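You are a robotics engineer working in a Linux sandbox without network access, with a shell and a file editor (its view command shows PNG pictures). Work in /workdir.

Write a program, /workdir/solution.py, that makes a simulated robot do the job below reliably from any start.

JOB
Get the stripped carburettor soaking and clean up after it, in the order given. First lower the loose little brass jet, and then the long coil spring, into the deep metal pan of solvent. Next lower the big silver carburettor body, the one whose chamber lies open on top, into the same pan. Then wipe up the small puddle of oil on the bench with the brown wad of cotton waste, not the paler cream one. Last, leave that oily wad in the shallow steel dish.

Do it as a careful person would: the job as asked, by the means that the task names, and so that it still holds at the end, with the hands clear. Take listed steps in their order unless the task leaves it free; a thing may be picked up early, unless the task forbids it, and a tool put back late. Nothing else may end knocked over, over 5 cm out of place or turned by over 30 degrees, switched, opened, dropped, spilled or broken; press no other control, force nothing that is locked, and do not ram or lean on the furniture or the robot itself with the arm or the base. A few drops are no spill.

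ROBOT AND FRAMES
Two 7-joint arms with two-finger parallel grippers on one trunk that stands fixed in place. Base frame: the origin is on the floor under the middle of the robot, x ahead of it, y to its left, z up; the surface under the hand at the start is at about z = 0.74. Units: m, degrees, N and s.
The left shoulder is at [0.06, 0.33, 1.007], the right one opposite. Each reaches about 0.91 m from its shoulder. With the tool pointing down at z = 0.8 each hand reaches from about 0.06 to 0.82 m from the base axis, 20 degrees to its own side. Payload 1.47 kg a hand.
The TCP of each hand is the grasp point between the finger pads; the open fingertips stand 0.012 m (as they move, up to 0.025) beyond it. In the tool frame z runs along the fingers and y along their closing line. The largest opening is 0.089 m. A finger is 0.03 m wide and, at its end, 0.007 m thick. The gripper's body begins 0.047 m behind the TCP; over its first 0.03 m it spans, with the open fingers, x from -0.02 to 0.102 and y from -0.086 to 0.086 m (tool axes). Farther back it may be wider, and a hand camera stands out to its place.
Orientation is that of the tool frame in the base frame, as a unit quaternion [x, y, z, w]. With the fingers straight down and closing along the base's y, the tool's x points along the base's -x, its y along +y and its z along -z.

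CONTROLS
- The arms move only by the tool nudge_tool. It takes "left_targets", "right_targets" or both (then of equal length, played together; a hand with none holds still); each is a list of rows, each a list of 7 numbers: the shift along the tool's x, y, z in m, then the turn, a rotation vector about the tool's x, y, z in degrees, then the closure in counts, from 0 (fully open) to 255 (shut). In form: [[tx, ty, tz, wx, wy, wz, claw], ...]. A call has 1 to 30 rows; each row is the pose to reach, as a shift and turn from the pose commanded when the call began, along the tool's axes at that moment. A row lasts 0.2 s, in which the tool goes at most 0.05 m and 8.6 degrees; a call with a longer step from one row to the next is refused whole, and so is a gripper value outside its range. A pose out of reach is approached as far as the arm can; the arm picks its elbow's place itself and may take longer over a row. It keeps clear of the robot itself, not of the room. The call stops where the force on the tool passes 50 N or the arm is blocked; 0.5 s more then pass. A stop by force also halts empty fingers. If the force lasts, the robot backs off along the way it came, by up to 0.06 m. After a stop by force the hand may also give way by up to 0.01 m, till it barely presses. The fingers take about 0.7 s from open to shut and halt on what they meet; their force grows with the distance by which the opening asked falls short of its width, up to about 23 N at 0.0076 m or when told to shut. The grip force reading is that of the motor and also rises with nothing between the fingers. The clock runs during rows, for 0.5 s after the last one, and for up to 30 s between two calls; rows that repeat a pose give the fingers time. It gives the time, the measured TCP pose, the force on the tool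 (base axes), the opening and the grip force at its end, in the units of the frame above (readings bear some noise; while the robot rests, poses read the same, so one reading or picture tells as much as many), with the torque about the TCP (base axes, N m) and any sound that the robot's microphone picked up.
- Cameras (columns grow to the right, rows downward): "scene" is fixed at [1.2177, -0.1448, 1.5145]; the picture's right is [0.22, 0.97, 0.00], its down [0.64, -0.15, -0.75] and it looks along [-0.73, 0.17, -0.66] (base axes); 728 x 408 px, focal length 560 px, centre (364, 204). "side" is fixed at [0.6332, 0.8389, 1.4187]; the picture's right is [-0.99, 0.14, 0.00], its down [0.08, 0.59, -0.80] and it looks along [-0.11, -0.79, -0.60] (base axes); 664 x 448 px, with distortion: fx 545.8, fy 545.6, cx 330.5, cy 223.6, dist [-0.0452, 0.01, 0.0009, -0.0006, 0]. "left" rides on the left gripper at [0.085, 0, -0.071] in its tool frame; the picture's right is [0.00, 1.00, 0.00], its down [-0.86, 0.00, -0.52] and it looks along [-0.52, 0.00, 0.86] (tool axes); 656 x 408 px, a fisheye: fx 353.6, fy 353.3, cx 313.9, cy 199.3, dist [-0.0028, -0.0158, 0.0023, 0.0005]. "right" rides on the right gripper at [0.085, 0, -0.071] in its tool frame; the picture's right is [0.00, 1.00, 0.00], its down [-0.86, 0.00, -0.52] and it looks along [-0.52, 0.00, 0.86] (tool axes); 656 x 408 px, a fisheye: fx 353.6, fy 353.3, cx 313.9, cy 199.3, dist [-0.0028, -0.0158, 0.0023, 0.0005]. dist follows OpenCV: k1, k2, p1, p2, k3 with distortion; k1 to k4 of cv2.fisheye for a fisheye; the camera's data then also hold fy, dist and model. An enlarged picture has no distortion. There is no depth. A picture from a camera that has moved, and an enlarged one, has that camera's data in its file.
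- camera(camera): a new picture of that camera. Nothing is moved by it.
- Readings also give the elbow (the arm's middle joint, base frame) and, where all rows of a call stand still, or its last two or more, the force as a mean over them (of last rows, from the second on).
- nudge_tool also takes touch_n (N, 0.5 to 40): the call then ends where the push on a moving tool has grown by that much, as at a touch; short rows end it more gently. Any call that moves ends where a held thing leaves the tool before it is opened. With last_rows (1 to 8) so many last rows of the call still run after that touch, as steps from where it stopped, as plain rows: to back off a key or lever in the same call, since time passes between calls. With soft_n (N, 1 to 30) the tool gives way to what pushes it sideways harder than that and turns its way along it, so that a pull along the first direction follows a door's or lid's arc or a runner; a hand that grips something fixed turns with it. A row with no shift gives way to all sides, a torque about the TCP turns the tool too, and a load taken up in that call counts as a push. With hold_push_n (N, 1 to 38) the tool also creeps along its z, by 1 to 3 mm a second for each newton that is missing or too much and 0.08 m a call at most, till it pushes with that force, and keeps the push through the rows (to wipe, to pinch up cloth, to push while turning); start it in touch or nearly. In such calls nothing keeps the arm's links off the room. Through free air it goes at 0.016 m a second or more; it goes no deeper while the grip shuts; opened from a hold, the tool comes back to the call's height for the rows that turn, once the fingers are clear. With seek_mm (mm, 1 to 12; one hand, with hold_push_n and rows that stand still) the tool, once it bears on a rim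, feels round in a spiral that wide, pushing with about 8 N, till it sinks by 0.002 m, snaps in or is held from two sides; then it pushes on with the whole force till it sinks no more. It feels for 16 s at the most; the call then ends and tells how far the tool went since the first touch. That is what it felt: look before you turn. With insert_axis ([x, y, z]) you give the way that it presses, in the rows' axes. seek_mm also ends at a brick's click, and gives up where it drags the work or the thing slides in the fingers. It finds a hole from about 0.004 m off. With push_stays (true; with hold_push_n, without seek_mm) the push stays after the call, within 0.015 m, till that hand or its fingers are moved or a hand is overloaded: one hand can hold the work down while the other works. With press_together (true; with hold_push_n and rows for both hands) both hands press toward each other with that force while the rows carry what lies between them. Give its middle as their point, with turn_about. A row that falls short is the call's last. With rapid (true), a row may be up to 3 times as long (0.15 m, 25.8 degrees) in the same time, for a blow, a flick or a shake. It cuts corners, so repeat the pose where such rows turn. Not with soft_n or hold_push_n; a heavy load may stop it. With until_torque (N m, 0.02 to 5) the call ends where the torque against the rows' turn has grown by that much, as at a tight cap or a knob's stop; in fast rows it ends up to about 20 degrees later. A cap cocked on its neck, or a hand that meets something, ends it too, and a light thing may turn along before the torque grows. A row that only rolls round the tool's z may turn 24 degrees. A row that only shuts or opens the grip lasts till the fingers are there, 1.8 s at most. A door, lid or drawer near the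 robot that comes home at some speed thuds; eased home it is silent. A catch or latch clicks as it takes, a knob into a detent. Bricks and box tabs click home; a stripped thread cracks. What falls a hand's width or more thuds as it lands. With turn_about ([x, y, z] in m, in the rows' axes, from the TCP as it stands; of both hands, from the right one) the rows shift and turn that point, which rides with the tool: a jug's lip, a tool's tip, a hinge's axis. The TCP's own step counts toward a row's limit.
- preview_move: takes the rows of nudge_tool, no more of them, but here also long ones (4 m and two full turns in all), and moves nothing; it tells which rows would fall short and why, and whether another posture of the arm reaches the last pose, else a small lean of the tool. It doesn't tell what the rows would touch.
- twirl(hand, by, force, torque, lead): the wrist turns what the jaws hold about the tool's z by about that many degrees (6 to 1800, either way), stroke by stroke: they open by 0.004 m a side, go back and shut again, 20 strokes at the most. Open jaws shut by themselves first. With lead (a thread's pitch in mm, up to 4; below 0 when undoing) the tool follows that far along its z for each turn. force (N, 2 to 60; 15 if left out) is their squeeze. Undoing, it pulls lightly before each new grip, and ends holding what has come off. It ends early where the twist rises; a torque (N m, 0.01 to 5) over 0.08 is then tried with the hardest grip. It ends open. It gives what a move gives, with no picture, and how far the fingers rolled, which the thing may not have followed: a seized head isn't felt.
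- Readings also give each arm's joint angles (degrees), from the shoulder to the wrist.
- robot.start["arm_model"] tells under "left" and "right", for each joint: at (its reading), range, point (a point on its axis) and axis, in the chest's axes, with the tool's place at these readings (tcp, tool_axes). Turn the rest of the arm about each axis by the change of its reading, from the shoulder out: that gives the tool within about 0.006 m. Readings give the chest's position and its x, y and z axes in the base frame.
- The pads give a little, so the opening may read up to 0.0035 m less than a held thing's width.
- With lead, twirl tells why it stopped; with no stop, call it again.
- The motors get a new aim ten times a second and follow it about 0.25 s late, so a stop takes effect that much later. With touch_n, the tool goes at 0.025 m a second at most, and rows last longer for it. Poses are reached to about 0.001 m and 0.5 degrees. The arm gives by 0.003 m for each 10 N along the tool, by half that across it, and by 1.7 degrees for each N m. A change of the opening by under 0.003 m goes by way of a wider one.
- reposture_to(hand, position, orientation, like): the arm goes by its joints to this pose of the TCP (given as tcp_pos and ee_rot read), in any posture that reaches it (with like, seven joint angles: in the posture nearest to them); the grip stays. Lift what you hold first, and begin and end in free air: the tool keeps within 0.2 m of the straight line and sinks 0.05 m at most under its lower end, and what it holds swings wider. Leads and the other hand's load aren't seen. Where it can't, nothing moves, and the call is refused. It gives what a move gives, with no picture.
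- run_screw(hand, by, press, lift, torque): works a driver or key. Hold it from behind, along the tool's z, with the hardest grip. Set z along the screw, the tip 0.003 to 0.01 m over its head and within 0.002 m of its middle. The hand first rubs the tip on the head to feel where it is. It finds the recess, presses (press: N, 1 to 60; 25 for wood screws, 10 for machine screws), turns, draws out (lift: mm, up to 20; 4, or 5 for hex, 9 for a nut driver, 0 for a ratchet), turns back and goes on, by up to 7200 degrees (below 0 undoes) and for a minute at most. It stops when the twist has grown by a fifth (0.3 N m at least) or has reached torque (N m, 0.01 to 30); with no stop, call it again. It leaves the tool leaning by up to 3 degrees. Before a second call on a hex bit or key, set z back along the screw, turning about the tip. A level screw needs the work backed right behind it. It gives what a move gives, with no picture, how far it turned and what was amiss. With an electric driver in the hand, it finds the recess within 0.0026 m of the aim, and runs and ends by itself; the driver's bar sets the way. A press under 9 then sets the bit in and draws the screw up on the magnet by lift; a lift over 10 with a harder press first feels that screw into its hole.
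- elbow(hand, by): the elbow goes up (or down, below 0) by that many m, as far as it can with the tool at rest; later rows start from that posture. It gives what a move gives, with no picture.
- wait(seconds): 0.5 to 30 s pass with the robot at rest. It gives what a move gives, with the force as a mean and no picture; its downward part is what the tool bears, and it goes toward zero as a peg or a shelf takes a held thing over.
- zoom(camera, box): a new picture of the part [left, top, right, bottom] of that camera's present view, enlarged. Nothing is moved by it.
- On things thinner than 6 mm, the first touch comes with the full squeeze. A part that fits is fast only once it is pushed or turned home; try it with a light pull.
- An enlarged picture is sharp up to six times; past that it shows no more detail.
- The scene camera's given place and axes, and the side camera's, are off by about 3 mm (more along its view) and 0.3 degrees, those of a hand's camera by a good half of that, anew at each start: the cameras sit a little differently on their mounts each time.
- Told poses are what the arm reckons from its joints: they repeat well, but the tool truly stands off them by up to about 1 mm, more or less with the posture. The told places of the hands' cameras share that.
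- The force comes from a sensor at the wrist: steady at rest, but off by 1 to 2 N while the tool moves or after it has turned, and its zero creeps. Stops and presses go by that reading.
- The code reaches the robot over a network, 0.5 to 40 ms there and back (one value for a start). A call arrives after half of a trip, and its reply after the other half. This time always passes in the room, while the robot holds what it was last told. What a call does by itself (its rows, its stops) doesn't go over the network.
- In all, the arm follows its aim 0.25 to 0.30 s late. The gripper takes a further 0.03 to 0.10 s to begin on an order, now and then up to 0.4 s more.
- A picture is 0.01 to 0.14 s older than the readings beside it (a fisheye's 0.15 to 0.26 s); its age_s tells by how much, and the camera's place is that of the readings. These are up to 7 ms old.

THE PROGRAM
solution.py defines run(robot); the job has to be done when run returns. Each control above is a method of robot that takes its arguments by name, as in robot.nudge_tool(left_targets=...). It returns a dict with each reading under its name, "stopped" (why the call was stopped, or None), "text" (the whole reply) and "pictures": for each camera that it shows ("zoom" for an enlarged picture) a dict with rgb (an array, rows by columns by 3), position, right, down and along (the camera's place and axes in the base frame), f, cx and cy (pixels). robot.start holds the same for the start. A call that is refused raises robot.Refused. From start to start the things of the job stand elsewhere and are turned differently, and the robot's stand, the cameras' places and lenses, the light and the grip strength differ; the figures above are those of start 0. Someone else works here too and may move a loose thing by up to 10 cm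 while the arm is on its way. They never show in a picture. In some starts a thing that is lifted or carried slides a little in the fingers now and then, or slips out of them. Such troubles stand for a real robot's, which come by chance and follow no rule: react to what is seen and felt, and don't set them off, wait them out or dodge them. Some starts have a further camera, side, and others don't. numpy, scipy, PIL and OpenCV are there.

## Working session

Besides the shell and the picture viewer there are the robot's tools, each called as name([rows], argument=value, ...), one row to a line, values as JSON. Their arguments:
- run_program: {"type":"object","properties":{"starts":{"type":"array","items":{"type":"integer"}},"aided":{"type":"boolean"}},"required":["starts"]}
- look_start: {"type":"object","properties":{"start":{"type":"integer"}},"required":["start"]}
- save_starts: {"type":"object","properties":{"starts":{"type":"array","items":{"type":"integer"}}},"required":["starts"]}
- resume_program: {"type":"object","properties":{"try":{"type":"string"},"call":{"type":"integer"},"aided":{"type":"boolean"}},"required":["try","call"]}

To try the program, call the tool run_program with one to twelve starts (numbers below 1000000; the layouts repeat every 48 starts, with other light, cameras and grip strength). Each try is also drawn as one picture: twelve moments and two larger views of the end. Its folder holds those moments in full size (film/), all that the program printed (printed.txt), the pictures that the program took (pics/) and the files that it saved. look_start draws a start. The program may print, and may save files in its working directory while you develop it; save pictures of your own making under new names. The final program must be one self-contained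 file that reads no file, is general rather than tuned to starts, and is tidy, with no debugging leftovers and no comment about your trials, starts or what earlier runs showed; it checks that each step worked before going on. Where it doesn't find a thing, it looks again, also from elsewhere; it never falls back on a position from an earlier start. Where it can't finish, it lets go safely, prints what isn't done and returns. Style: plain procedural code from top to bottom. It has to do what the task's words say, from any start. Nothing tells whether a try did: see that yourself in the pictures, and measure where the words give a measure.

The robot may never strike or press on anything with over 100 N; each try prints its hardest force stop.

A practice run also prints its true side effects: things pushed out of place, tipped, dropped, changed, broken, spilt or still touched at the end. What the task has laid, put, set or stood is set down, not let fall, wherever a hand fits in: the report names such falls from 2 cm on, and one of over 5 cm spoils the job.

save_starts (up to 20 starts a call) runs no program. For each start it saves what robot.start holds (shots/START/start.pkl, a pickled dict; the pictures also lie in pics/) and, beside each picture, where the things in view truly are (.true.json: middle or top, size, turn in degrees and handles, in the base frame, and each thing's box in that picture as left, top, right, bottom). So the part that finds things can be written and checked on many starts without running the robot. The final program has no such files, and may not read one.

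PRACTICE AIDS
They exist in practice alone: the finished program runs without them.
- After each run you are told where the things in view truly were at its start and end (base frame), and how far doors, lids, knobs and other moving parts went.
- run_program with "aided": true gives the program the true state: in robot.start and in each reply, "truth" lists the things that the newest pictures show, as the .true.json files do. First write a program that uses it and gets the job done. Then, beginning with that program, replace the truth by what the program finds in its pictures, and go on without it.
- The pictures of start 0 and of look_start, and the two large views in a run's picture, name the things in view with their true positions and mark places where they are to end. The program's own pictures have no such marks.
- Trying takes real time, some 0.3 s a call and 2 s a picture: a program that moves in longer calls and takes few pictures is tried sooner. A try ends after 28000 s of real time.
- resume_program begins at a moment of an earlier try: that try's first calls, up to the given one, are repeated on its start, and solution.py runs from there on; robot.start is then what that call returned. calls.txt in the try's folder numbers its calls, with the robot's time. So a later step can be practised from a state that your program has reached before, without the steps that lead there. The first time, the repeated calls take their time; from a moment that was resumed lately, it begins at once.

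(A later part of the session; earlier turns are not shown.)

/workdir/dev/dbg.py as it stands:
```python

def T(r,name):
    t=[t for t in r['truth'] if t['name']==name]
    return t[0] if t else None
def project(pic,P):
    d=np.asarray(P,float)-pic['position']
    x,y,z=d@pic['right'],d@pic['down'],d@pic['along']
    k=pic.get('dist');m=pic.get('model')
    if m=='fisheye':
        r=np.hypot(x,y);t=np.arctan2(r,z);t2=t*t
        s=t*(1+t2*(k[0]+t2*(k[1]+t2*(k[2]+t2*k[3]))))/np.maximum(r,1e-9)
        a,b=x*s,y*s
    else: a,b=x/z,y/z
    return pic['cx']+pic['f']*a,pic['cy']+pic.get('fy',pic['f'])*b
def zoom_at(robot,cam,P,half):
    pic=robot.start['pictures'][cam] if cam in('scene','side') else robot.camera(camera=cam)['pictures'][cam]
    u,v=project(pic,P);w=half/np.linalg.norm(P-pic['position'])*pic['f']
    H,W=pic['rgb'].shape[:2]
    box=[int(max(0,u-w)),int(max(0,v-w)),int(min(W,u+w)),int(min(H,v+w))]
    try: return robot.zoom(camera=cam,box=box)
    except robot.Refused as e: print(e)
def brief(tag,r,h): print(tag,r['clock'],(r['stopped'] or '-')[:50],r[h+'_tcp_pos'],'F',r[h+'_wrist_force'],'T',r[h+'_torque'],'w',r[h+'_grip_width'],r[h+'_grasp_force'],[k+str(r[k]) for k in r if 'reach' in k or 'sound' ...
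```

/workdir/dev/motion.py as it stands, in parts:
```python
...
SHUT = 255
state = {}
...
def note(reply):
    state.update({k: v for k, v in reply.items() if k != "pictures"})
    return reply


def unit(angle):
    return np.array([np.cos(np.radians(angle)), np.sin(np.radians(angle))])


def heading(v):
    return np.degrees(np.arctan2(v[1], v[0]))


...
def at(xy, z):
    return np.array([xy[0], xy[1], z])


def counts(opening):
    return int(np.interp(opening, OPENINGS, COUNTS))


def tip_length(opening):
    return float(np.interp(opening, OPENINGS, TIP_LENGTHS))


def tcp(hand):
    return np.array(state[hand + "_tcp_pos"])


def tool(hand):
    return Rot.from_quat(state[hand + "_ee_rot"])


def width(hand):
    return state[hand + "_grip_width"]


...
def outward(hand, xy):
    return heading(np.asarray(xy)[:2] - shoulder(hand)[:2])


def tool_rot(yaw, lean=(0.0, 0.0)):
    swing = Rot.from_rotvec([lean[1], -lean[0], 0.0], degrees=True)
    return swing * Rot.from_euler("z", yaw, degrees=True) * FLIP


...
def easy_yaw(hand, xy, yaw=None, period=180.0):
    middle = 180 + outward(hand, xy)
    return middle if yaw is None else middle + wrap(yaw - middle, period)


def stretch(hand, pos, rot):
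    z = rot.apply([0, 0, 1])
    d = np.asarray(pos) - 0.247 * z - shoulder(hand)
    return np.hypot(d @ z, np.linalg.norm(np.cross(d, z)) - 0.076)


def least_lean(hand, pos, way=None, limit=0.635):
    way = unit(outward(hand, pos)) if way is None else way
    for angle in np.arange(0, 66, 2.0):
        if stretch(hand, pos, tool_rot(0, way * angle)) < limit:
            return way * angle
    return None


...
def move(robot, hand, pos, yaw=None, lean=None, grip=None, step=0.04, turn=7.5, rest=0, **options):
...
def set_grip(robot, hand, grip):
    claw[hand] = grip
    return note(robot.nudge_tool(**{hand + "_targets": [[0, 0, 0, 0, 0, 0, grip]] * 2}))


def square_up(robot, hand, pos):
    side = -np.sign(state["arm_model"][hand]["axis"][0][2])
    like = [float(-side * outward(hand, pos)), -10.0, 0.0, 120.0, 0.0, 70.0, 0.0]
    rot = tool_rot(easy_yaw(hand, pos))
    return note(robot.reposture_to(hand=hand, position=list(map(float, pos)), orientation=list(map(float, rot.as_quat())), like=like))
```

```bash
cd /workdir; cat > dev/aided1.py <<'E'
def carb_grip(h,c,cy):
    best=None
    for way in (0,180,-90,90):
        for lean in range(0,56,5):
            if way==90 and lean>25: continue
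            L=unit(cy+way)*lean
            if stretch(h,at(c,0.845)-tool_rot(0,L).apply([0,0,0.022]),tool_rot(0,L))<0.642:
                cost=lean+(3 if way in(0,180) else 0)
                if best is None or cost<best[0]: best=(cost,way,lean)
                break
    return best
def run(robot):
    st=note(robot.start)
    def see(name,cam):
        return T(robot.camera(camera=cam),name)
    def rel(tag,name,h):
        t=see(name,h)
        if t is None: print('   ',tag,name,'unseen');return
        print('   ',tag,state['clock'],'rel',np.round(tool(h).inv().apply(np.array(t['centre'])-tcp(h)),3),'z',t['centre'][2],t.get('tilt'),'w',width(h),state[h+'_grasp_force'],'Fz',state[h+'_wrist_force'][2])
    def mv(h,*a,**k):
        r=move(robot,h,*a,**k)
        ex=[x+str(r[x]) for x in r if x not in KEYS and 'allow' not in x]
        if ex or (r['stopped'] and 'touch_n' not in k): print('  !!',r['clock'],r['stopped'],ex,r[h+'_tcp_pos'])
        return r
    KEYS=set(st)|{'left_mean force','right_mean force'}
    known={t['name']:t for t in st['truth']}
    def update(name,h):
        t=see(name,h)
        if t and np.linalg.norm(np.array(t['centre'])-known[name]['centre'])>0.004:
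            print('  MOVED',name,state['clock'],known[name]['centre'],t['centre'],known[name].get('yaw'),t.get('yaw'),'tcp',tcp(h));known[name]=t;return True
    square_up(robot,'right',[0.40,-0.30,1.05]); square_up(robot,'left',[0.40,0.25,1.05])
    for x in (0.38,0.68):
        for h,y in(('right',-0.22),('left',0.24)):
            mv(h,[x,y,1.05],180,(31,0));robot.camera(camera=h)
    mv('right',[0.35,-0.42,1.05],170,(0,0));mv('left',[0.45,0.2,1.0],180,(0,0))
    h='left'
    for name,off in(('main jet',(-0.034,0)),('slide spring',(-0.03,0))):
      for attempt in range(3):
        for k in range(3):
            t=known[name];c=np.array(t['centre']);ax=t['yaw']+(90 if name=='main jet' else 0)
            yaw=easy_yaw(h,c,ax)
            mv(h,at(c,0.90),yaw,grip=counts(0.032))
            if update(name,h):continue
            mv(h,at(c,0.80))
            if update(name,h):mv(h,at(c,0.90));continue
            break
        mv(h,at(c,0.772))
        mv(h,at(c,0.76),step=0.002,touch_n=2)
        mv(h,tcp(h)+[0,0,0.001])
        set_grip(robot,h,SHUT);rel('shut',name,h)
        mv(h,at(c,0.89),step=0.02);rel('lift',name,h)
        pan=np.array(known['wash pan']['centre'])
        if width(h)>0.003:
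          for k in range(3):
            pan=np.array(known['wash pan']['centre'])
            yaw=easy_yaw(h,pan);R=tool_rot(yaw);p=pan+R.apply([*off,0])
            mv(h,at(p,0.89),yaw);rel('over',name,h)
            if not update('wash pan',h):break
        if width(h)<0.003:
            robot.wait(seconds=1);mv(h,at(tcp(h),0.95),grip=0)
            for cam in ('left','scene','right'):update(name,cam)
            continue
        mv(h,at(p,0.78),step=0.01);rel('in',name,h)
        mv(h,at(p,0.765),step=0.002,touch_n=2)
        mv(h,tcp(h)+[0,0,0.001])
        set_grip(robot,h,counts(width(h)+0.012))
        mv(h,at(p,0.90),step=0.02);rel('out',name,h)
        break
    name='stripped carburettor'
    for attempt in range(2):
        for k in range(3):
            t=known[name];c=np.array(t['centre']);cy=t['yaw'];c=at(c[:2]-0.0058*unit(cy),0)
            g=carb_grip(h,c,cy);print('grip',g)
            if g is None: break
            _,way,lean=g
            L=unit(cy+way)*lean;yaw=easy_yaw(h,c,cy+way+180,360 if lean>10 else 180);R=tool_rot(yaw,L)
            s=np.interp(lean,[0,15,45],[0,0.003,0.0105])
            xy=c[:2]+unit(cy+way)*s+(unit(cy)*np.interp(lean,[0,45],[0,0.006]) if way in(0,180) else 0)
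            def pos(z,w): return at(xy,z+0.015*np.sin(np.radians(lean)))-R.apply([0,0,tip_length(w)])
            hov=pos(0.87,0.072)-at(unit(outward(h,c))*0.03*(lean>0),0)
            mv(h,at(tcp(h),0.93));mv(h,at(hov,0.93),yaw,L,grip=counts(0.072))
            if update(name,h):continue
            mv(h,pos(0.835,0.072))
            if update(name,h):mv(h,hov+[0,0,0.03]);continue
            break
        if g is None: break
        mv(h,pos(0.82,0.072));mv(h,pos(0.803,0.072),step=0.002,touch_n=1.5)
        print('  low corner',round(0.803+tcp(h)[2]-pos(0.803,0.072)[2],4))
        mv(h,tcp(h)+[0,0,0.001]-R.apply([0,0,0.0035]))
        set_grip(robot,h,SHUT);rel('shut',name,h)
        p0=tcp(h);offs=p0[:2]-c[:2]
        mv(h,p0+[0,0,0.015],step=0.005);rel('lift',name,h)
        pan=np.array(known['wash pan']['centre'])
        back=-unit(outward(h,c))*0.03*(lean>0)
        if width(h)>0.03: mv(h,p0+at(back,0.125),step=0.02);rel('lift',name,h)
        if width(h)>0.03:
          for k in range(3):
            pan=np.array(known['wash pan']['centre'])
            mv(h,at(pan[:2]+offs,p0[2]+0.125),step=0.02);rel('over',name,h)
            if not update('wash pan',h):break
        if width(h)<0.03:
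            robot.wait(seconds=1);mv(h,at(tcp(h),0.97),grip=0)
            for cam in ('left','scene','right'):update(name,cam)
            print('  carb dropped',known[name])
            if known[name]['tilt']>10 or np.linalg.norm(np.array(known[name]['centre'])-pan)<0.09:break
            continue
        mv(h,at(tcp(h),p0[2]+0.015),step=0.01);rel('in',name,h)
        mv(h,at(tcp(h),p0[2]-0.005),step=0.002,touch_n=4);rel('touch',name,h)
        set_grip(robot,h,counts(0.072));mv(h,at(tcp(h),0.95),step=0.02)
        break
    mv(h,[0.35,0.5,1.05],easy_yaw(h,[0.35,0.5]),(0,0))
    h='right';name='oily cotton waste'
    j=np.array(T(st,'main jet')['centre']);pud=j+[0.13,-0.02,0]
    for k in range(3):
        c=np.array(known[name]['centre']);cs=np.array(known[name]['corners'])
        yaw=easy_yaw(h,c,heading(cs[0]+cs[1]-cs[2]-cs[3]))
        mv(h,at(c,0.88),yaw,least_lean(h,at(c,0.88)))
        if update(name,h):continue
        mv(h,at(c,0.81),yaw,least_lean(h,at(c,0.78)))
        if update(name,h):mv(h,at(c,0.88));continue
        break
    mv(h,at(c,0.767),step=0.004,touch_n=8)
    set_grip(robot,h,counts(0.035));rel('shut',name,h)
    mv(h,at(c,0.83),step=0.02);rel('lift',name,h)
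    mv(h,at(pud,0.83),lean=(0,0));rel('over',name,h)
    mv(h,at(pud,0.767),step=0.01)
    for d in (0.04,-0.04):mv(h,at(pud+[d,0,0],0.767),step=0.01);rel('wipe',name,h)
    mv(h,at(pud,0.85));rel('lift',name,h)
    for k in range(3):
        d=np.array(known['steel parts dish']['centre'])
        mv(h,at(d,0.85));rel('over',name,h)
        if not update('steel parts dish',h):break
    mv(h,at(d,0.80));mv(h,at(d,0.772),step=0.003,touch_n=4);rel('dish',name,h)
    set_grip(robot,h,counts(0.085))
    mv(h,at(d,0.90),step=0.02)
E
cat dev/motion.py dev/dbg.py dev/aided1.py > solution.py
```

```text
(no output)
```

run_program(starts=[0,2,3,4,5,7], aided=true)

```text
start 0: the program ran to its end; ended at 116 s after 104 calls; force stops 0; side effects: none; picture: runs/008_start0/film.png
truly, at the start (base frame, m): main jet middle [0.396, -0.06, 0.743], turned -90.0 degrees; wash pan middle [0.545, 0.303, 0.791], turned -48.0 degrees; slide spring middle [0.303, 0.259, 0.748], turned -94.0 degrees; stripped carburettor middle [0.77, 0.259, 0.785], turned -62.0 degrees; oily cotton waste middle [0.717, -0.134, 0.756]; steel parts dish middle [0.331, -0.306, 0.761], turned 141.0 degrees; choke knob middle [0.727, 0.243, 0.793], slid to 0.0 (shut 0.0, open 0.013)
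truly, at the end (base frame, m): main jet middle [0.511, 0.297, 0.747], turned -92.0 degrees; wash pan middle [0.545, 0.303, 0.791], turned -48.0 degrees; slide spring middle [0.504, 0.31, 0.752], turned -8.0 degrees; stripped carburettor middle [0.548, 0.297, 0.796], turned -65.0 degrees; oily cotton waste middle [0.334, -0.308, 0.77]; steel parts dish middle [0.331, -0.306, 0.761], turned 141.0 degrees; big screwdriver middle [0.656, -0.361, 0.753], turned 33.0 degrees; fallen leaf middle [0.305, 0.642, 0.742], turned -125.0 degrees; choke knob middle [0.507, 0.282, 0.812], slid to 0.0 (shut 0.0, open 0.013); pilot jet middle [0.559, 0.288, 0.831], turned -65.0 degrees; pebble middle [0.562, 0.547, 0.742], turned -40.0 degrees; fallen leaf middle [0.37, 0.73, 0.742], turned 153.0 degrees; idle screw middle [0.55, 0.25, 0.826], turned to 180.0 degrees (shut 0.0, open 540.0); throttle lever middle [0.53, 0.26, 0.798], turned to -0.0 degrees (shut 0.0, open 75.0); sweet wrapper middle [0.583, 0.559, 0.74], its own corners [[0.561, 0.556, 0.74], [0.599, 0.545, 0.74], [0.605, 0.562, 0.74], [0.567, 0.574, 0.74]], 100% lying open
truly, parts that move: choke knob slides from 0 (shut) to 13 (open) mm: 0 at the start, 0 to 0 on the way, 0 at the end; idle screw turns from 0 (shut) to 540 (open) degrees: 180 at the start, 180 to 180 on the way, 180 at the end; throttle lever turns from 0 (shut) to 75 (open) degrees: -0 at the start, -0 to -0 on the way, -0 at the end
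 as was asked; the commanded pose now lies on the row's line, as far along as the tool got ["stopped in row 3 (left hand)the force on the tool changed by as much as was asked; the commanded pose now lies on the row's line, as far along as the tool got"] [0.5145, 0.3039, 0.7775]
    out 62.3 rel [-0.001 -0.003  0.095] z 0.805 93 w 0.0269 0.1 Fz -0.3
grip (5, 90, 5)
  !! 69.0 stopped in row 8 (left hand): the force on the tool changed by as much as was asked; the commanded pose now lies on the row's line, as far along as the tool got ["stopped in row 8 (left hand)the force on the tool changed by as much as was asked; the commanded pose now lies on the row's line, as far along as the tool got"] [0.7669, 0.2635, 0.8287]
  low corner 0.809
    shut 70.8 rel [-0.003  0.006  0.047] z 0.786 0 w 0.0571 22.8 Fz 0.1
    lift 72.2 rel [-0.003  0.005  0.047] z 0.8 0 w 0.0571 22.6 Fz -5.0
    lift 74.1 rel [-0.003  0.005  0.047] z 0.911 0 w 0.0571 23.1 Fz -4.6
    over 76.8 rel [-0.003  0.005  0.048] z 0.91 0 w 0.0571 23.1 Fz -4.8
    in 79.6 rel [-0.003  0.005  0.047] z 0.804 1 w 0.0571 22.6 Fz 2.2
  !! 80.8 stopped in row 3 (left hand): the force on the tool changed by as much as was asked; the commanded pose now lies on the row's line, as far along as the tool got ["stopped in row 3 (left hand)the force on the tool changed by as much as was asked; the commanded pose now lies on the row's line, as far along as the tool got"] [0.5458, 0.3032, 0.8511]
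    touch 80.8 rel [-0.004  0.005  0.047] z 0.804 2 w 0.0571 23.0 Fz -1.3
    shut 94.9 rel [-0.002 -0.     0.011] z 0.756 None w 0.0381 8.8 Fz 2.1
    lift 97.1 rel [-0.001 -0.001  0.011] z 0.816 None w 0.0377 8.3 Fz -0.3
    over 99.5 rel [-0.002 -0.001  0.012] z 0.818 None w 0.0377 8.2 Fz -0.3
    wipe 103.5 rel [-0.001 -0.     0.01 ] z 0.757 None w 0.0377 8.1 Fz 0.8
    wipe 105.7 rel [-0.001 -0.     0.01 ] z 0.757 None w 0.0377 8.6 Fz 0.4
    lift 106.9 rel [-0.001 -0.     0.011] z 0.838 None w 0.0377 8.2 Fz -0.4
    over 109.0 rel [-0.001 -0.001  0.011] z 0.839 None w 0.0377 8.2 Fz -0.2
  !! 112.5 stopped in row 10 (right hand): the force on the tool changed by as much as was asked; the commanded pose now lies on the row's line, as far along as the tool got ["stopped in row 10 (right hand)the force on the tool changed by as much as was asked; the commanded pose now lies on the row's line, as far along as the tool got"] [0.3321, -0.3059, 0.779]
    dish 112.5 rel [-0.001 -0.001  0.009] z 0.77 None w 0.0381 8.7 Fz 2.1

start 2: the program ran to its end; ended at 129 s after 104 calls; force stops 1, the hardest at 50 N; side effects: none; picture: runs/008_start2/film.png
truly, at the start (base frame, m): main jet middle [0.346, 0.04, 0.743], turned -90.0 degrees; wash pan middle [0.503, 0.485, 0.791], turned -163.0 degrees; slide spring middle [0.236, 0.216, 0.748], turned 60.0 degrees; stripped carburettor middle [0.69, 0.181, 0.785], turned 93.0 degrees; oily cotton waste middle [0.667, -0.034, 0.756]; steel parts dish middle [0.298, -0.125, 0.761], turned -52.0 degrees; pilot jet middle [0.689, 0.188, 0.823], turned 93.0 degrees; idle screw middle [0.712, 0.22, 0.819], turned to 180.0 degrees (shut 0.0, open 540.0); throttle lever middle [0.722, 0.208, 0.787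], turned to -0.0 degrees (shut 0.0, open 75.0)
truly, at the end (base frame, m): main jet middle [0.465, 0.468, 0.747], turned -69.0 degrees; wash pan middle [0.503, 0.485, 0.791], turned -163.0 degrees; slide spring middle [0.476, 0.47, 0.756], turned -160.0 degrees; stripped carburettor middle [0.507, 0.488, 0.798], turned 95.0 degrees; oily cotton waste middle [0.648, -0.055, 0.756]; steel parts dish middle [0.298, -0.125, 0.761], turned -52.0 degrees; pilot jet middle [0.518, 0.499, 0.834], turned 95.0 degrees; idle screw middle [0.537, 0.53, 0.821], turned to 180.0 degrees (shut 0.0, open 540.0); throttle lever middle [0.537, 0.515, 0.788], turned to -0.0 degrees (shut 0.0, open 75.0); choke knob middle [0.553, 0.485, 0.792], slid to 0.0 (shut 0.0, open 0.013); big screwdriver middle [0.607, -0.261, 0.753], turned 33.0 degrees; pebble middle [0.512, 0.647, 0.742], turned -40.0 degrees; sweet wrapper middle [0.533, 0.659, 0.74], its own corners [[0.511, 0.656, 0.74], [0.549, 0.645, 0.74], [0.555, 0.662, 0.74], [0.517, 0.674, 0.74]], 100% lying open; fallen leaf middle [0.255, 0.742, 0.742], turned -125.0 degrees
truly, parts that move: idle screw turns from 0 (shut) to 540 (open) degrees: 180 at the start, 180 to 180 on the way, 180 at the end; throttle lever turns from 0 (shut) to 75 (open) degrees: -0 at the start, -0 to -0 on the way, -0 at the end; choke knob slides from 0 (shut) to 13 (open) mm: 0 at the start, 0 to 0 on the way, 0 at the end
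force on the tool changed by as much as was asked; the commanded pose now lies on the row's line, as far along as the tool got ["stopped in row 8 (left hand)the force on the tool changed by as much as was asked; the commanded pose now lies on the row's line, as far along as the tool got"] [0.6901, 0.1752, 0.8281]
  low corner 0.8096
    shut 79.8 rel [ 0.    -0.003  0.047] z 0.786 0 w 0.0567 27.9 Fz 2.4
    lift 81.2 rel [ 0.    -0.002  0.047] z 0.8 0 w 0.0567 27.8 Fz -5.0
    lift 83.1 rel [ 0.    -0.002  0.047] z 0.91 0 w 0.0567 28.0 Fz -4.9
    over 87.5 rel [ 0.001 -0.003  0.048] z 0.909 0 w 0.0567 28.0 Fz -4.4
    in 90.3 rel [-0.001 -0.003  0.048] z 0.808 3 w 0.0567 27.3 Fz 6.9
  !! 91.9 stopped in row 5 (left hand): the force on the tool changed by as much as was asked; the commanded pose now lies on the row's line, as far along as the tool got ["stopped in row 5 (left hand)the force on the tool changed by as much as was asked; the commanded pose now lies on the row's line, as far along as the tool got"] [0.5081, 0.4871, 0.8542]
    touch 91.9 rel [-0.002 -0.003  0.047] z 0.807 6 w 0.057 27.8 Fz -2.0
    shut 106.0 rel [-0.027 -0.011  0.018] z 0.755 None w 0.0 0.0 Fz 4.5
  !! 107.2 None ['stops so far1, the hardest at 50 N'] [0.6658, -0.0355, 0.8257]
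    lift 107.2 rel [-0.025 -0.008  0.07 ] z 0.756 None w 0.0 0.1 Fz -0.6
  !! 109.0 None ['stops so far1, the hardest at 50 N'] [0.4753, 0.0206, 0.8299]
    over 109.0 rel [-0.     0.188  0.075] z 0.756 None w 0.0 0.1 Fz -0.3
  !! 111.0 None ['stops so far1, the hardest at 50 N'] [0.477, 0.0194, 0.7666]
  !! 112.3 None ['stops so far1, the hardest at 50 N'] [0.5156, 0.0201, 0.7678]
    wipe 112.3 rel [-0.016  0.151  0.012] z 0.756 None w 0.0 0.1 Fz -0.6
  !! 114.5 None ['stops so far1, the hardest at 50 N'] [0.4359, 0.0205, 0.7663]
    wipe 114.5 rel [0.016 0.225 0.011] z 0.756 None w 0.0 0.1 Fz -0.3
  !! 115.7 None ['stops so far1, the hardest at 50 N'] [0.4763, 0.0201, 0.8505]
    lift 115.7 rel [-0.     0.187  0.095] z 0.756 None w 0.0 0.0 Fz -0.3
  !! 117.5 None ['stops so far1, the hardest at 50 N'] [0.2974, -0.1247, 0.8496]
    over 117.5 rel [0.204 0.293 0.096] z 0.756 None w 0.0 0.1 Fz -0.2
  !! 118.6 None ['stops so far1, the hardest at 50 N'] [0.299, -0.1249, 0.8011]
  !! 121.2 None ['stops so far1, the hardest at 50 N'] [0.2976, -0.125, 0.7714]
    dish 121.2 rel [0.204 0.293 0.016] z 0.756 None w 0.0 0.0 Fz 0.3
  !! 129.1 None ['stops so far1, the hardest at 50 N'] [0.2975, -0.1252, 0.9004]

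start 3: the program ran to its end; ended at 124 s after 104 calls; force stops 0; side effects: none; picture: runs/008_start3/film.png
truly, at the start (base frame, m): main jet middle [0.446, -0.06, 0.743], turned -90.0 degrees; wash pan middle [0.746, 0.246, 0.791], turned 170.0 degrees; slide spring middle [0.411, 0.134, 0.748], turned 104.0 degrees; stripped carburettor middle [0.618, 0.047, 0.785], turned 115.0 degrees; oily cotton waste middle [0.767, -0.134, 0.756]; steel parts dish middle [0.468, -0.332, 0.761], turned -46.0 degrees; idle screw middle [0.624, 0.092, 0.819], turned to 180.0 degrees (shut 0.0, open 540.0); throttle lever middle [0.637, 0.084, 0.787], turned to -0.0 degrees (shut 0.0, open 75.0); choke knob middle [0.662, 0.062, 0.793], slid to 0.0 (shut 0.0, open 0.013)
truly, at the end (base frame, m): main jet middle [0.71, 0.25, 0.747], turned -97.0 degrees; wash pan middle [0.746, 0.246, 0.791], turned 170.0 degrees; slide spring middle [0.747, 0.245, 0.775], turned 129.0 degrees; stripped carburettor middle [0.746, 0.251, 0.792], turned 115.0 degrees; oily cotton waste middle [0.469, -0.335, 0.77]; steel parts dish middle [0.468, -0.332, 0.761], turned -46.0 degrees; big screwdriver middle [0.706, -0.361, 0.753], turned 33.0 degrees; fallen leaf middle [0.355, 0.642, 0.742], turned -125.0 degrees; fallen leaf middle [0.42, 0.73, 0.742], turned 153.0 degrees; pebble middle [0.612, 0.547, 0.742], turned -40.0 degrees; sweet wrapper middle [0.633, 0.559, 0.74], its own corners [[0.611, 0.556, 0.74], [0.649, 0.545, 0.74], [0.655, 0.562, 0.74], [0.617, 0.574, 0.74]], 100% lying open
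truly, parts that move: idle screw turns from 0 (shut) to 540 (open) degrees: 180 at the start, 180 to 180 on the way, 180 at the end; throttle lever turns from 0 (shut) to 75 (open) degrees: -0 at the start, -0 to -0 on the way, -0 at the end; choke knob slides from 0 (shut) to 13 (open) mm: 0 at the start, 0 to 0 on the way, 0 at the end
as asked; the commanded pose now lies on the row's line, as far along as the tool got ["stopped in row 4 (left hand)the force on the tool changed by as much as was asked; the commanded pose now lies on the row's line, as far along as the tool got"] [0.7168, 0.2496, 0.7778]
    out 65.0 rel [ 0.001 -0.003  0.094] z 0.805 41 w 0.0268 0.0 Fz -0.2
grip (0, -90, 0)
  !! 73.9 stopped in row 7 (left hand): the force on the tool changed by as much as was asked; the commanded pose now lies on the row's line, as far along as the tool got ["stopped in row 7 (left hand)the force on the tool changed by as much as was asked; the commanded pose now lies on the row's line, as far along as the tool got"] [0.6201, 0.0414, 0.8285]
  low corner 0.81
    shut 76.5 rel [ 0.    -0.004  0.047] z 0.786 0 w 0.0569 27.4 Fz -0.3
    lift 77.9 rel [ 0.001 -0.004  0.05 ] z 0.798 0 w 0.0569 27.7 Fz -4.9
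    lift 79.7 rel [ 0.001 -0.004  0.05 ] z 0.908 0 w 0.0569 28.4 Fz -4.9
    over 83.0 rel [ 0.001 -0.005  0.05 ] z 0.908 0 w 0.0569 27.6 Fz -4.4
    in 85.8 rel [ 0.    -0.004  0.05 ] z 0.798 0 w 0.0569 28.4 Fz -4.1
  !! 87.4 stopped in row 5 (left hand): the force on the tool changed by as much as was asked; the commanded pose now lies on the row's line, as far along as the tool got ["stopped in row 5 (left hand)the force on the tool changed by as much as was asked; the commanded pose now lies on the row's line, as far along as the tool got"] [0.7468, 0.246, 0.8448]
    touch 87.4 rel [-0.    -0.004  0.05 ] z 0.795 0 w 0.0569 27.7 Fz -1.6
    shut 105.0 rel [-0.003 -0.001  0.011] z 0.756 None w 0.0367 9.6 Fz 2.7
    lift 106.4 rel [-0.003 -0.     0.012] z 0.816 None w 0.0367 9.1 Fz -0.3
    over 108.0 rel [-0.003 -0.     0.013] z 0.817 None w 0.0367 9.0 Fz 0.1
    wipe 111.5 rel [-0.003 -0.     0.009] z 0.757 None w 0.0364 8.8 Fz 2.4
    wipe 113.7 rel [-0.002 -0.     0.011] z 0.757 None w 0.0367 9.7 Fz 2.7
    lift 114.9 rel [-0.003 -0.     0.012] z 0.836 None w 0.0367 8.2 Fz -0.5
    over 117.1 rel [-0.003 -0.     0.013] z 0.837 None w 0.0367 8.9 Fz 0.0
  !! 120.6 stopped in row 9 (right hand): the force on the tool changed by as much as was asked; the commanded pose now lies on the row's line, as far along as the tool got ["stopped in row 9 (right hand)the force on the tool changed by as much as was asked; the commanded pose now lies on the row's line, as far along as the tool got"] [0.4684, -0.3322, 0.7813]
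    dish 120.6 rel [-0.003 -0.     0.01 ] z 0.771 None w 0.0367 9.4 Fz 1.6

start 4: the program ran to its end; ended at 114 s after 104 calls; force stops 0; side effects: none; picture: runs/008_start4/film.png
truly, at the start (base frame, m): main jet middle [0.346, -0.06, 0.743], turned -90.0 degrees; wash pan middle [0.536, 0.296, 0.791], turned 45.0 degrees; slide spring middle [0.256, 0.015, 0.748], turned 43.0 degrees; stripped carburettor middle [0.551, 0.065, 0.785], turned 131.0 degrees; oily cotton waste middle [0.667, -0.134, 0.756]; steel parts dish middle [0.298, -0.199, 0.761], turned 149.0 degrees; idle screw middle [0.545, 0.109, 0.819], turned to 180.0 degrees (shut 0.0, open 540.0); throttle lever middle [0.56, 0.106, 0.787], turned to -0.0 degrees (shut 0.0, open 75.0); choke knob middle [0.59, 0.09, 0.793], slid to 0.0 (shut 0.0, open 0.013); big screwdriver middle [0.606, -0.361, 0.753], turned 33.0 degrees
truly, at the end (base frame, m): main jet middle [0.494, 0.302, 0.747], turned -78.0 degrees; wash pan middle [0.536, 0.296, 0.791], turned 45.0 degrees; slide spring middle [0.527, 0.284, 0.773], turned 149.0 degrees; stripped carburettor middle [0.526, 0.287, 0.792], turned 131.0 degrees; oily cotton waste middle [0.301, -0.2, 0.77]; steel parts dish middle [0.298, -0.199, 0.761], turned 149.0 degrees; idle screw middle [0.521, 0.33, 0.828], turned to 180.0 degrees (shut 0.0, open 540.0); pilot jet middle [0.523, 0.292, 0.83], turned 131.0 degrees; pebble middle [0.512, 0.547, 0.742], turned -40.0 degrees; fallen leaf middle [0.255, 0.642, 0.742], turned -125.0 degrees; big screwdriver middle [0.606, -0.361, 0.753], turned 33.0 degrees; throttle lever middle [0.534, 0.328, 0.795], turned to -0.0 degrees (shut 0.0, open 75.0); sweet wrapper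 middle [0.533, 0.559, 0.74], its own corners [[0.511, 0.556, 0.74], [0.549, 0.545, 0.74], [0.555, 0.562, 0.74], [0.517, 0.574, 0.74]], 100% lying open; choke knob middle [0.564, 0.313, 0.799], slid to 0.0 (shut 0.0, open 0.013); fallen leaf middle [0.32, 0.73, 0.742], turned 153.0 degrees
truly, parts that move: idle screw turns from 0 (shut) to 540 (open) degrees: 180 at the start, 180 to 180 on the way, 180 at the end; throttle lever turns from 0 (shut) to 75 (open) degrees: -0 at the start, -0 to -0 on the way, -0 at the end; choke knob slides from 0 (shut) to 13 (open) mm: 0 at the start, 0 to 0 on the way, 0 at the end
 as was asked; the commanded pose now lies on the row's line, as far along as the tool got ["stopped in row 4 (left hand)the force on the tool changed by as much as was asked; the commanded pose now lies on the row's line, as far along as the tool got"] [0.5066, 0.2984, 0.7777]
    out 63.3 rel [0.002 0.004 0.094] z 0.805 93 w 0.0269 0.0 Fz 0.0
grip (0, -90, 0)
  !! 69.9 stopped in row 8 (left hand): the force on the tool changed by as much as was asked; the commanded pose now lies on the row's line, as far along as the tool got ["stopped in row 8 (left hand)the force on the tool changed by as much as was asked; the commanded pose now lies on the row's line, as far along as the tool got"] [0.5557, 0.0605, 0.8283]
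  low corner 0.8098
    shut 71.8 rel [ 0.    -0.004  0.047] z 0.786 0 w 0.0568 24.8 Fz 0.6
    lift 73.1 rel [-0.001 -0.004  0.047] z 0.801 0 w 0.0568 24.4 Fz -4.6
    lift 74.9 rel [ 0.    -0.003  0.047] z 0.91 0 w 0.0568 25.2 Fz -4.5
    over 77.8 rel [-0.    -0.004  0.047] z 0.91 0 w 0.0568 25.0 Fz -4.1
    in 80.6 rel [-0.002 -0.005  0.047] z 0.811 4 w 0.0568 24.7 Fz 10.5
  !! 82.0 stopped in row 4 (left hand): the force on the tool changed by as much as was asked; the commanded pose now lies on the row's line, as far along as the tool got ["stopped in row 4 (left hand)the force on the tool changed by as much as was asked; the commanded pose now lies on the row's line, as far along as the tool got"] [0.5424, 0.2957, 0.8543]
    touch 82.0 rel [-0.003 -0.005  0.045] z 0.809 7 w 0.0573 25.2 Fz -2.7
    shut 96.1 rel [ 0.    -0.001  0.011] z 0.756 None w 0.0375 8.0 Fz 2.6
    lift 97.4 rel [-0.001 -0.     0.012] z 0.817 None w 0.0373 8.7 Fz -0.2
    over 99.1 rel [-0.    -0.001  0.011] z 0.818 None w 0.0373 8.8 Fz 0.0
    wipe 102.4 rel [-0.001 -0.001  0.011] z 0.756 None w 0.0373 8.6 Fz 1.6
    wipe 104.7 rel [ 0.    -0.001  0.011] z 0.756 None w 0.0375 9.0 Fz 1.7
    lift 105.8 rel [-0.001 -0.001  0.011] z 0.838 None w 0.0373 8.2 Fz -0.4
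    over 107.6 rel [-0.    -0.001  0.011] z 0.839 None w 0.0373 8.7 Fz -0.1
  !! 111.1 stopped in row 10 (right hand): the force on the tool changed by as much as was asked; the commanded pose now lies on the row's line, as far along as the tool got ["stopped in row 10 (right hand)the force on the tool changed by as much as was asked; the commanded pose now lies on the row's line, as far along as the tool got"] [0.2989, -0.1985, 0.7796]
    dish 111.1 rel [-0.001 -0.001  0.01 ] z 0.77 None w 0.0375 9.0 Fz 2.4

start 5: the program ran to its end; ended at 118 s after 100 calls; force stops 0; side effects: none; picture: runs/008_start5/film.png
truly, at the start (base frame, m): main jet middle [0.446, -0.06, 0.743], turned -90.0 degrees; wash pan middle [0.575, 0.2, 0.791], turned -145.0 degrees; slide spring middle [0.38, 0.239, 0.748], turned 76.0 degrees; stripped carburettor middle [0.849, 0.247, 0.785], turned 70.0 degrees; oily cotton waste middle [0.767, -0.134, 0.756]; steel parts dish middle [0.482, -0.398, 0.761], turned 152.0 degrees; big screwdriver middle [0.706, -0.361, 0.753], turned 33.0 degrees
truly, at the end (base frame, m): main jet middle [0.54, 0.209, 0.747], turned -103.0 degrees; wash pan middle [0.572, 0.199, 0.791], turned -144.0 degrees; slide spring middle [0.541, 0.2, 0.805], turned 167.0 degrees; stripped carburettor middle [0.696, 0.28, 0.787], turned 129.0 degrees; oily cotton waste middle [0.483, -0.401, 0.77]; steel parts dish middle [0.482, -0.398, 0.761], turned 152.0 degrees; big screwdriver middle [0.706, -0.361, 0.753], turned 33.0 degrees; fallen leaf middle [0.355, 0.642, 0.742], turned -125.0 degrees; fallen leaf middle [0.42, 0.73, 0.742], turned 153.0 degrees; pebble middle [0.612, 0.547, 0.742], turned -40.0 degrees; sweet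 wrapper middle [0.633, 0.559, 0.74], its own corners [[0.611, 0.556, 0.74], [0.649, 0.545, 0.74], [0.655, 0.562, 0.74], [0.617, 0.574, 0.74]], 100% lying open; fallen leaf middle [0.884, -0.452, 0.741], turned -120.0 degrees; throttle lever middle [0.661, 0.291, 0.806], turned to -0.0 degrees (shut 0.0, open 75.0)
truly, parts that move: idle screw turns from 0 (shut) to 540 (open) degrees: 180 at the start, 180 to 180 on the way, 180 at the end; choke knob slides from 0 (shut) to 13 (open) mm: 0 at the start, 0 to 0 on the way, -0 at the end; throttle lever turns from 0 (shut) to 75 (open) degrees: -0 at the start, -0 to -0 on the way, -0 at the end
left hand): the force on the tool changed by as much as was asked; the commanded pose now lies on the row's line, as far along as the tool got ["stopped in row 4 (left hand)the force on the tool changed by as much as was asked; the commanded pose now lies on the row's line, as far along as the tool got"] [0.5469, 0.2072, 0.7778]
    out 67.2 rel [0.001 0.003 0.095] z 0.805 93 w 0.0259 0.0 Fz -0.1
grip (20, -90, 20)
  !! 76.0 stopped in row 7 (left hand): the force on the tool changed by as much as was asked; the commanded pose now lies on the row's line, as far along as the tool got ["stopped in row 7 (left hand)the force on the tool changed by as much as was asked; the commanded pose now lies on the row's line, as far along as the tool got"] [0.8453, 0.2422, 0.832]
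  low corner 0.8095
    shut 78.2 rel [-0.015 -0.003  0.049] z 0.786 0 w 0.0572 22.1 Fz 1.5
    lift 79.6 rel [-0.015 -0.003  0.05 ] z 0.8 0 w 0.0572 22.1 Fz -4.4
  !! 82.1 stopped in row 6 (left hand): the held thing left the tool; the commanded pose is now the measured one ['stopped in row 6 (left hand)the held thing left the tool; the commanded pose is now the measured one'] [0.8149, 0.2442, 0.963]
    lift 82.1 rel [-0.177  0.007  0.122] z 0.787 123 w 0.0 17.6 Fz 0.1
  MOVED stripped carburettor 84.5 [0.849, 0.247, 0.785] [0.696, 0.28, 0.787] 70.0 129.0 tcp [0.8147 0.2443 0.9693]
  carb dropped {'name': 'stripped carburettor', 'centre': [0.696, 0.28, 0.787], 'size': [0.102, 0.088, 0.091], 'yaw': 129.0, 'tilt': 123, 'foot_top_z': [0.714, 0.86]}
    shut 98.8 rel [-0.003  0.     0.012] z 0.756 None w 0.0373 9.4 Fz 2.2
    lift 100.3 rel [-0.003 -0.001  0.014] z 0.816 None w 0.0367 8.9 Fz 0.0
    over 102.0 rel [-0.003  0.     0.013] z 0.817 None w 0.0367 8.6 Fz -0.4
    wipe 105.5 rel [-0.002 -0.     0.01 ] z 0.756 None w 0.0367 8.3 Fz 2.9
    wipe 107.7 rel [-0.003 -0.001  0.011] z 0.756 None w 0.0373 9.1 Fz 2.5
    lift 109.0 rel [-0.003 -0.     0.013] z 0.835 None w 0.0367 8.7 Fz -0.8
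    over 111.6 rel [-0.002 -0.     0.013] z 0.838 None w 0.0367 8.9 Fz -0.7
  !! 115.1 stopped in row 9 (right hand): the force on the tool changed by as much as was asked; the commanded pose now lies on the row's line, as far along as the tool got ["stopped in row 9 (right hand)the force on the tool changed by as much as was asked; the commanded pose now lies on the row's line, as far along as the tool got"] [0.4824, -0.3977, 0.7818]
    dish 115.1 rel [-0.003 -0.     0.011] z 0.771 None w 0.0373 8.7 Fz 1.8

start 7: the program ran to its end; ended at 121 s after 100 calls; force stops 0; side effects: none; picture: runs/008_start7/film.png
truly, at the start (base frame, m): main jet middle [0.396, -0.01, 0.743], turned -90.0 degrees; wash pan middle [0.677, 0.377, 0.791], turned 61.0 degrees; slide spring middle [0.35, 0.204, 0.748], turned 90.0 degrees; stripped carburettor middle [0.892, 0.249, 0.785], turned 113.0 degrees; oily cotton waste middle [0.717, -0.084, 0.756]; steel parts dish middle [0.356, -0.169, 0.761], turned 92.0 degrees
truly, at the end (base frame, m): main jet middle [0.644, 0.374, 0.747], turned -85.0 degrees; wash pan middle [0.677, 0.377, 0.791], turned 61.0 degrees; slide spring middle [0.647, 0.378, 0.805], turned -176.0 degrees; stripped carburettor middle [0.706, 0.234, 0.785], turned 104.0 degrees; oily cotton waste middle [0.36, -0.172, 0.77]; steel parts dish middle [0.356, -0.169, 0.761], turned 92.0 degrees; big screwdriver middle [0.657, -0.311, 0.753], turned 33.0 degrees; fallen leaf middle [0.305, 0.692, 0.742], turned -125.0 degrees; pebble middle [0.562, 0.597, 0.742], turned -40.0 degrees; sweet wrapper middle [0.583, 0.609, 0.74], its own corners [[0.561, 0.606, 0.74], [0.599, 0.595, 0.74], [0.605, 0.612, 0.74], [0.567,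 0.624, 0.74]], 100% lying open; fallen leaf middle [0.37, 0.78, 0.742], turned 153.0 degrees
truly, parts that move: idle screw turns from 0 (shut) to 540 (open) degrees: 180 at the start, 180 to 183.4 on the way, 183.4 at the end; throttle lever turns from 0 (shut) to 75 (open) degrees: -0 at the start, -0 to -0 on the way, -0 at the end; choke knob slides from 0 (shut) to 13 (open) mm: 0 at the start, 0 to 0 on the way, -0 at the end
hand): the force on the tool changed by as much as was asked; the commanded pose now lies on the row's line, as far along as the tool got ["stopped in row 4 (left hand)the force on the tool changed by as much as was asked; the commanded pose now lies on the row's line, as far along as the tool got"] [0.647, 0.3745, 0.7779]
    out 68.9 rel [-0.    -0.     0.094] z 0.805 4 w 0.0259 0.0 Fz 0.1
grip (35, -90, 35)
  !! 77.1 stopped in row 6 (left hand): the force on the tool changed by as much as was asked; the commanded pose now lies on the row's line, as far along as the tool got ["stopped in row 6 (left hand)the force on the tool changed by as much as was asked; the commanded pose now lies on the row's line, as far along as the tool got"] [0.8912, 0.2432, 0.8338]
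  low corner 0.81
    shut 80.3 rel [-0.025 -0.004  0.046] z 0.786 0 w 0.0567 20.7 Fz 2.1
    lift 81.7 rel [-0.024 -0.004  0.046] z 0.801 0 w 0.0567 20.9 Fz -3.8
  !! 83.9 stopped in row 6 (left hand): the held thing left the tool; the commanded pose is now the measured one ['stopped in row 6 (left hand)the held thing left the tool; the commanded pose is now the measured one'] [0.8597, 0.2448, 0.9649]
    lift 83.9 rel [-0.217 -0.053  0.067] z 0.786 149 w 0.0 16.6 Fz 0.0
  MOVED stripped carburettor 86.3 [0.892, 0.249, 0.785] [0.706, 0.234, 0.785] 113.0 104.0 tcp [0.8593 0.2447 0.9703]
  carb dropped {'name': 'stripped carburettor', 'centre': [0.706, 0.234, 0.785], 'size': [0.102, 0.088, 0.091], 'yaw': 104.0, 'tilt': 157, 'foot_top_z': [0.72, 0.851]}
    shut 102.2 rel [-0.002 -0.001  0.01 ] z 0.756 None w 0.0374 9.0 Fz 2.5
    lift 103.6 rel [-0.001 -0.001  0.011] z 0.818 None w 0.0371 8.9 Fz 0.0
    over 105.4 rel [-0.002 -0.     0.01 ] z 0.82 None w 0.0371 8.6 Fz -0.3
    wipe 108.8 rel [-0.002 -0.     0.01 ] z 0.757 None w 0.0374 8.2 Fz 0.3
    wipe 111.2 rel [-0.001 -0.001  0.01 ] z 0.757 None w 0.0371 8.4 Fz 0.0
    lift 112.4 rel [-0.002 -0.001  0.011] z 0.839 None w 0.0371 8.5 Fz -0.4
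    over 114.3 rel [-0.002 -0.001  0.011] z 0.838 None w 0.0371 8.3 Fz -0.4
  !! 117.9 stopped in row 10 (right hand): the force on the tool changed by as much as was asked; the commanded pose now lies on the row's line, as far along as the tool got ["stopped in row 10 (right hand)the force on the tool changed by as much as was asked; the commanded pose now lies on the row's line, as far along as the tool got"] [0.3567, -0.169, 0.7789]
    dish 117.9 rel [-0.001 -0.     0.009] z 0.77 None w 0.0374 9.2 Fz 1.9
```

```bash
cd /workdir; for s in 0 2 3 4 5 7; do echo "== $s"; grep -v "changed by as much" runs/008_start$s/printed.txt | grep -v "stops so far1, the hardest at 50 N'\] " | head -14 | cut -c1-200; done; grep -a "50 N" runs/008_start2/printed.txt | head -3 | cut -c1-600; sed -n 84,92p runs/008_start2/calls.txt
```

```text
== 0
    shut 27.5 rel [-0.     0.001  0.022] z 0.744 84 w 0.0071 22.3 Fz -0.1
    lift 29.5 rel [-0.001  0.001  0.022] z 0.868 84 w 0.0071 23.0 Fz -0.2
    over 32.2 rel [0.    0.001 0.022] z 0.867 84 w 0.0071 23.3 Fz 0.0
    in 35.0 rel [0.    0.001 0.022] z 0.758 84 w 0.0071 22.5 Fz 0.2
    out 40.8 rel [0.001 0.005 0.153] z 0.747 85 w 0.019 0.1 Fz -0.3
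    shut 49.4 rel [-0.     0.     0.018] z 0.748 0 w 0.0153 22.9 Fz -0.1
    lift 51.4 rel [0.    0.    0.018] z 0.872 0 w 0.0153 22.1 Fz 0.0
    over 54.5 rel [-0.001  0.001  0.018] z 0.871 0 w 0.0153 22.8 Fz 0.7
    in 57.3 rel [-0.     0.001  0.018] z 0.762 0 w 0.0153 23.1 Fz 1.0
    out 62.3 rel [-0.001 -0.003  0.095] z 0.805 93 w 0.0269 0.1 Fz -0.3
grip (5, 90, 5)
  low corner 0.809
    shut 70.8 rel [-0.003  0.006  0.047] z 0.786 0 w 0.0571 22.8 Fz 0.1
    lift 72.2 rel [-0.003  0.005  0.047] z 0.8 0 w 0.0571 22.6 Fz -5.0
== 2
    shut 29.9 rel [-0.     0.001  0.021] z 0.744 84 w 0.0073 27.8 Fz 0.0
    lift 31.9 rel [-0.001  0.     0.022] z 0.868 84 w 0.0073 27.7 Fz -0.2
    over 35.7 rel [0.001 0.001 0.022] z 0.867 84 w 0.0073 27.7 Fz -0.4
    in 39.3 rel [0.001 0.001 0.022] z 0.759 85 w 0.0073 28.4 Fz 0.0
    out 45.3 rel [0.001 0.002 0.152] z 0.747 85 w 0.0192 0.1 Fz -0.3
    shut 55.5 rel [ 0.001 -0.     0.017] z 0.748 0 w 0.015 27.8 Fz 0.0
    lift 57.5 rel [ 0.    -0.001  0.018] z 0.873 0 w 0.015 28.0 Fz 0.0
    over 62.1 rel [0.001 0.001 0.018] z 0.872 0 w 0.015 28.1 Fz 0.2
    in 65.0 rel [0.001 0.001 0.017] z 0.763 0 w 0.015 27.7 Fz 0.4
    out 70.2 rel [0.001 0.005 0.095] z 0.805 93 w 0.0269 0.0 Fz -0.1
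grip (0, -90, 0)
  low corner 0.8096
    shut 79.8 rel [ 0.    -0.003  0.047] z 0.786 0 w 0.0567 27.9 Fz 2.4
    lift 81.2 rel [ 0.    -0.002  0.047] z 0.8 0 w 0.0567 27.8 Fz -5.0
== 3
    shut 29.4 rel [-0.     0.     0.022] z 0.744 85 w 0.0072 28.1 Fz -0.1
    lift 31.4 rel [-0.001 -0.     0.023] z 0.867 85 w 0.0072 28.0 Fz 0.0
    over 34.4 rel [-0.    -0.     0.023] z 0.869 85 w 0.0072 27.7 Fz -0.2
    in 37.4 rel [-0.    -0.001  0.023] z 0.757 85 w 0.0072 27.9 Fz 0.3
    out 43.5 rel [-0.001 -0.002  0.152] z 0.747 85 w 0.0193 0.1 Fz -0.5
    shut 52.0 rel [ 0.    -0.     0.018] z 0.748 2 w 0.0151 27.9 Fz 0.0
    lift 54.0 rel [ 0.    -0.001  0.018] z 0.872 2 w 0.0151 28.3 Fz 0.0
    over 56.6 rel [ 0.    -0.     0.018] z 0.871 2 w 0.0151 28.5 Fz 0.9
    in 59.7 rel [ 0.001 -0.     0.018] z 0.762 2 w 0.0151 27.4 Fz 0.7
    out 65.0 rel [ 0.001 -0.003  0.094] z 0.805 41 w 0.0268 0.0 Fz -0.2
grip (0, -90, 0)
  low corner 0.81
    shut 76.5 rel [ 0.    -0.004  0.047] z 0.786 0 w 0.0569 27.4 Fz -0.3
    lift 77.9 rel [ 0.001 -0.004  0.05 ] z 0.798 0 w 0.0569 27.7 Fz -4.9
== 4
    shut 26.5 rel [-0.    -0.     0.022] z 0.744 85 w 0.0071 24.8 Fz -0.1
    lift 28.4 rel [-0.    -0.001  0.022] z 0.867 85 w 0.0071 24.5 Fz -0.3
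    over 31.0 rel [-0.    -0.     0.022] z 0.869 85 w 0.0071 25.4 Fz -0.2
    in 34.0 rel [-0.     0.     0.023] z 0.758 85 w 0.0071 24.4 Fz 0.3
    out 39.7 rel [-0.001  0.001  0.153] z 0.747 85 w 0.0191 0.0 Fz 0.2
    shut 49.4 rel [ 0.002 -0.001  0.018] z 0.748 0 w 0.0152 24.7 Fz 0.5
    lift 51.3 rel [ 0.001 -0.     0.019] z 0.871 0 w 0.0152 24.2 Fz 0.1
    over 55.5 rel [0.002 0.    0.018] z 0.871 0 w 0.0152 25.2 Fz 0.7
    in 58.2 rel [ 0.001 -0.001  0.019] z 0.761 0 w 0.0152 24.5 Fz 0.7
    out 63.3 rel [0.002 0.004 0.094] z 0.805 93 w 0.0269 0.0 Fz 0.0
grip (0, -90, 0)
  low corner 0.8098
    shut 71.8 rel [ 0.    -0.004  0.047] z 0.786 0 w 0.0568 24.8 Fz 0.6
    lift 73.1 rel [-0.001 -0.004  0.047] z 0.801 0 w 0.0568 24.4 Fz -4.6
== 5
    shut 30.8 rel [0.    0.    0.021] z 0.744 84 w 0.0073 22.2 Fz -0.1
    lift 32.9 rel [-0.001 -0.     0.022] z 0.868 84 w 0.0073 21.9 Fz -0.1
    over 35.1 rel [-0.    -0.001  0.022] z 0.869 83 w 0.0067 22.0 Fz -0.1
    in 38.2 rel [-0.    -0.     0.022] z 0.758 83 w 0.0067 22.2 Fz 0.2
    out 44.4 rel [-0.     0.001  0.153] z 0.747 85 w 0.0192 0.1 Fz -0.2
    shut 53.6 rel [0.001 0.    0.018] z 0.748 2 w 0.0151 22.4 Fz -0.2
    lift 55.6 rel [ 0.001 -0.     0.018] z 0.872 2 w 0.0151 22.0 Fz -0.3
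    over 58.7 rel [-0.    -0.     0.018] z 0.872 2 w 0.0151 21.8 Fz -0.1
    in 61.8 rel [0.    0.    0.018] z 0.762 2 w 0.0151 22.1 Fz -0.1
    out 67.2 rel [0.001 0.003 0.095] z 0.805 93 w 0.0259 0.0 Fz -0.1
grip (20, -90, 20)
  low corner 0.8095
    shut 78.2 rel [-0.015 -0.003  0.049] z 0.786 0 w 0.0572 22.1 Fz 1.5
    lift 79.6 rel [-0.015 -0.003  0.05 ] z 0.8 0 w 0.0572 22.1 Fz -4.4
== 7
    shut 31.7 rel [0.001 0.    0.022] z 0.744 84 w 0.0073 21.5 Fz 0.2
    lift 33.7 rel [0.    0.    0.022] z 0.867 84 w 0.0073 20.5 Fz 0.1
    over 37.0 rel [ 0.001 -0.001  0.023] z 0.867 84 w 0.0073 21.3 Fz 0.0
    in 40.0 rel [0.    0.    0.024] z 0.757 84 w 0.0066 20.4 Fz 0.3
    out 46.0 rel [-0.001  0.001  0.153] z 0.747 85 w 0.0178 0.1 Fz -0.3
    shut 55.4 rel [0.    0.    0.018] z 0.748 0 w 0.015 21.4 Fz -0.1
    lift 57.4 rel [ 0.    -0.     0.018] z 0.872 0 w 0.015 20.8 Fz 0.0
    over 60.6 rel [0.001 0.001 0.018] z 0.872 0 w 0.015 20.8 Fz -0.2
    in 63.7 rel [ 0.    -0.     0.018] z 0.762 0 w 0.015 21.4 Fz 0.5
    out 68.9 rel [-0.    -0.     0.094] z 0.805 4 w 0.0259 0.0 Fz 0.1
grip (35, -90, 35)
  low corner 0.81
    shut 80.3 rel [-0.025 -0.004  0.046] z 0.786 0 w 0.0567 20.7 Fz 2.1
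    lift 81.7 rel [-0.024 -0.004  0.046] z 0.801 0 w 0.0567 20.9 Fz -3.8
  !! 107.2 None ['stops so far1, the hardest at 50 N'] [0.6658, -0.0355, 0.8257]
  !! 109.0 None ['stops so far1, the hardest at 50 N'] [0.4753, 0.0206, 0.8299]
  !! 111.0 None ['stops so far1, the hardest at 50 N'] [0.477, 0.0194, 0.7666]
84 106.0 s nudge_tool
85 106.0 s camera
86 107.2 s nudge_tool
87 107.2 s camera
88 109.0 s nudge_tool
89 109.0 s camera
90 111.0 s nudge_tool
91 112.3 s nudge_tool
92 112.4 s camera
```

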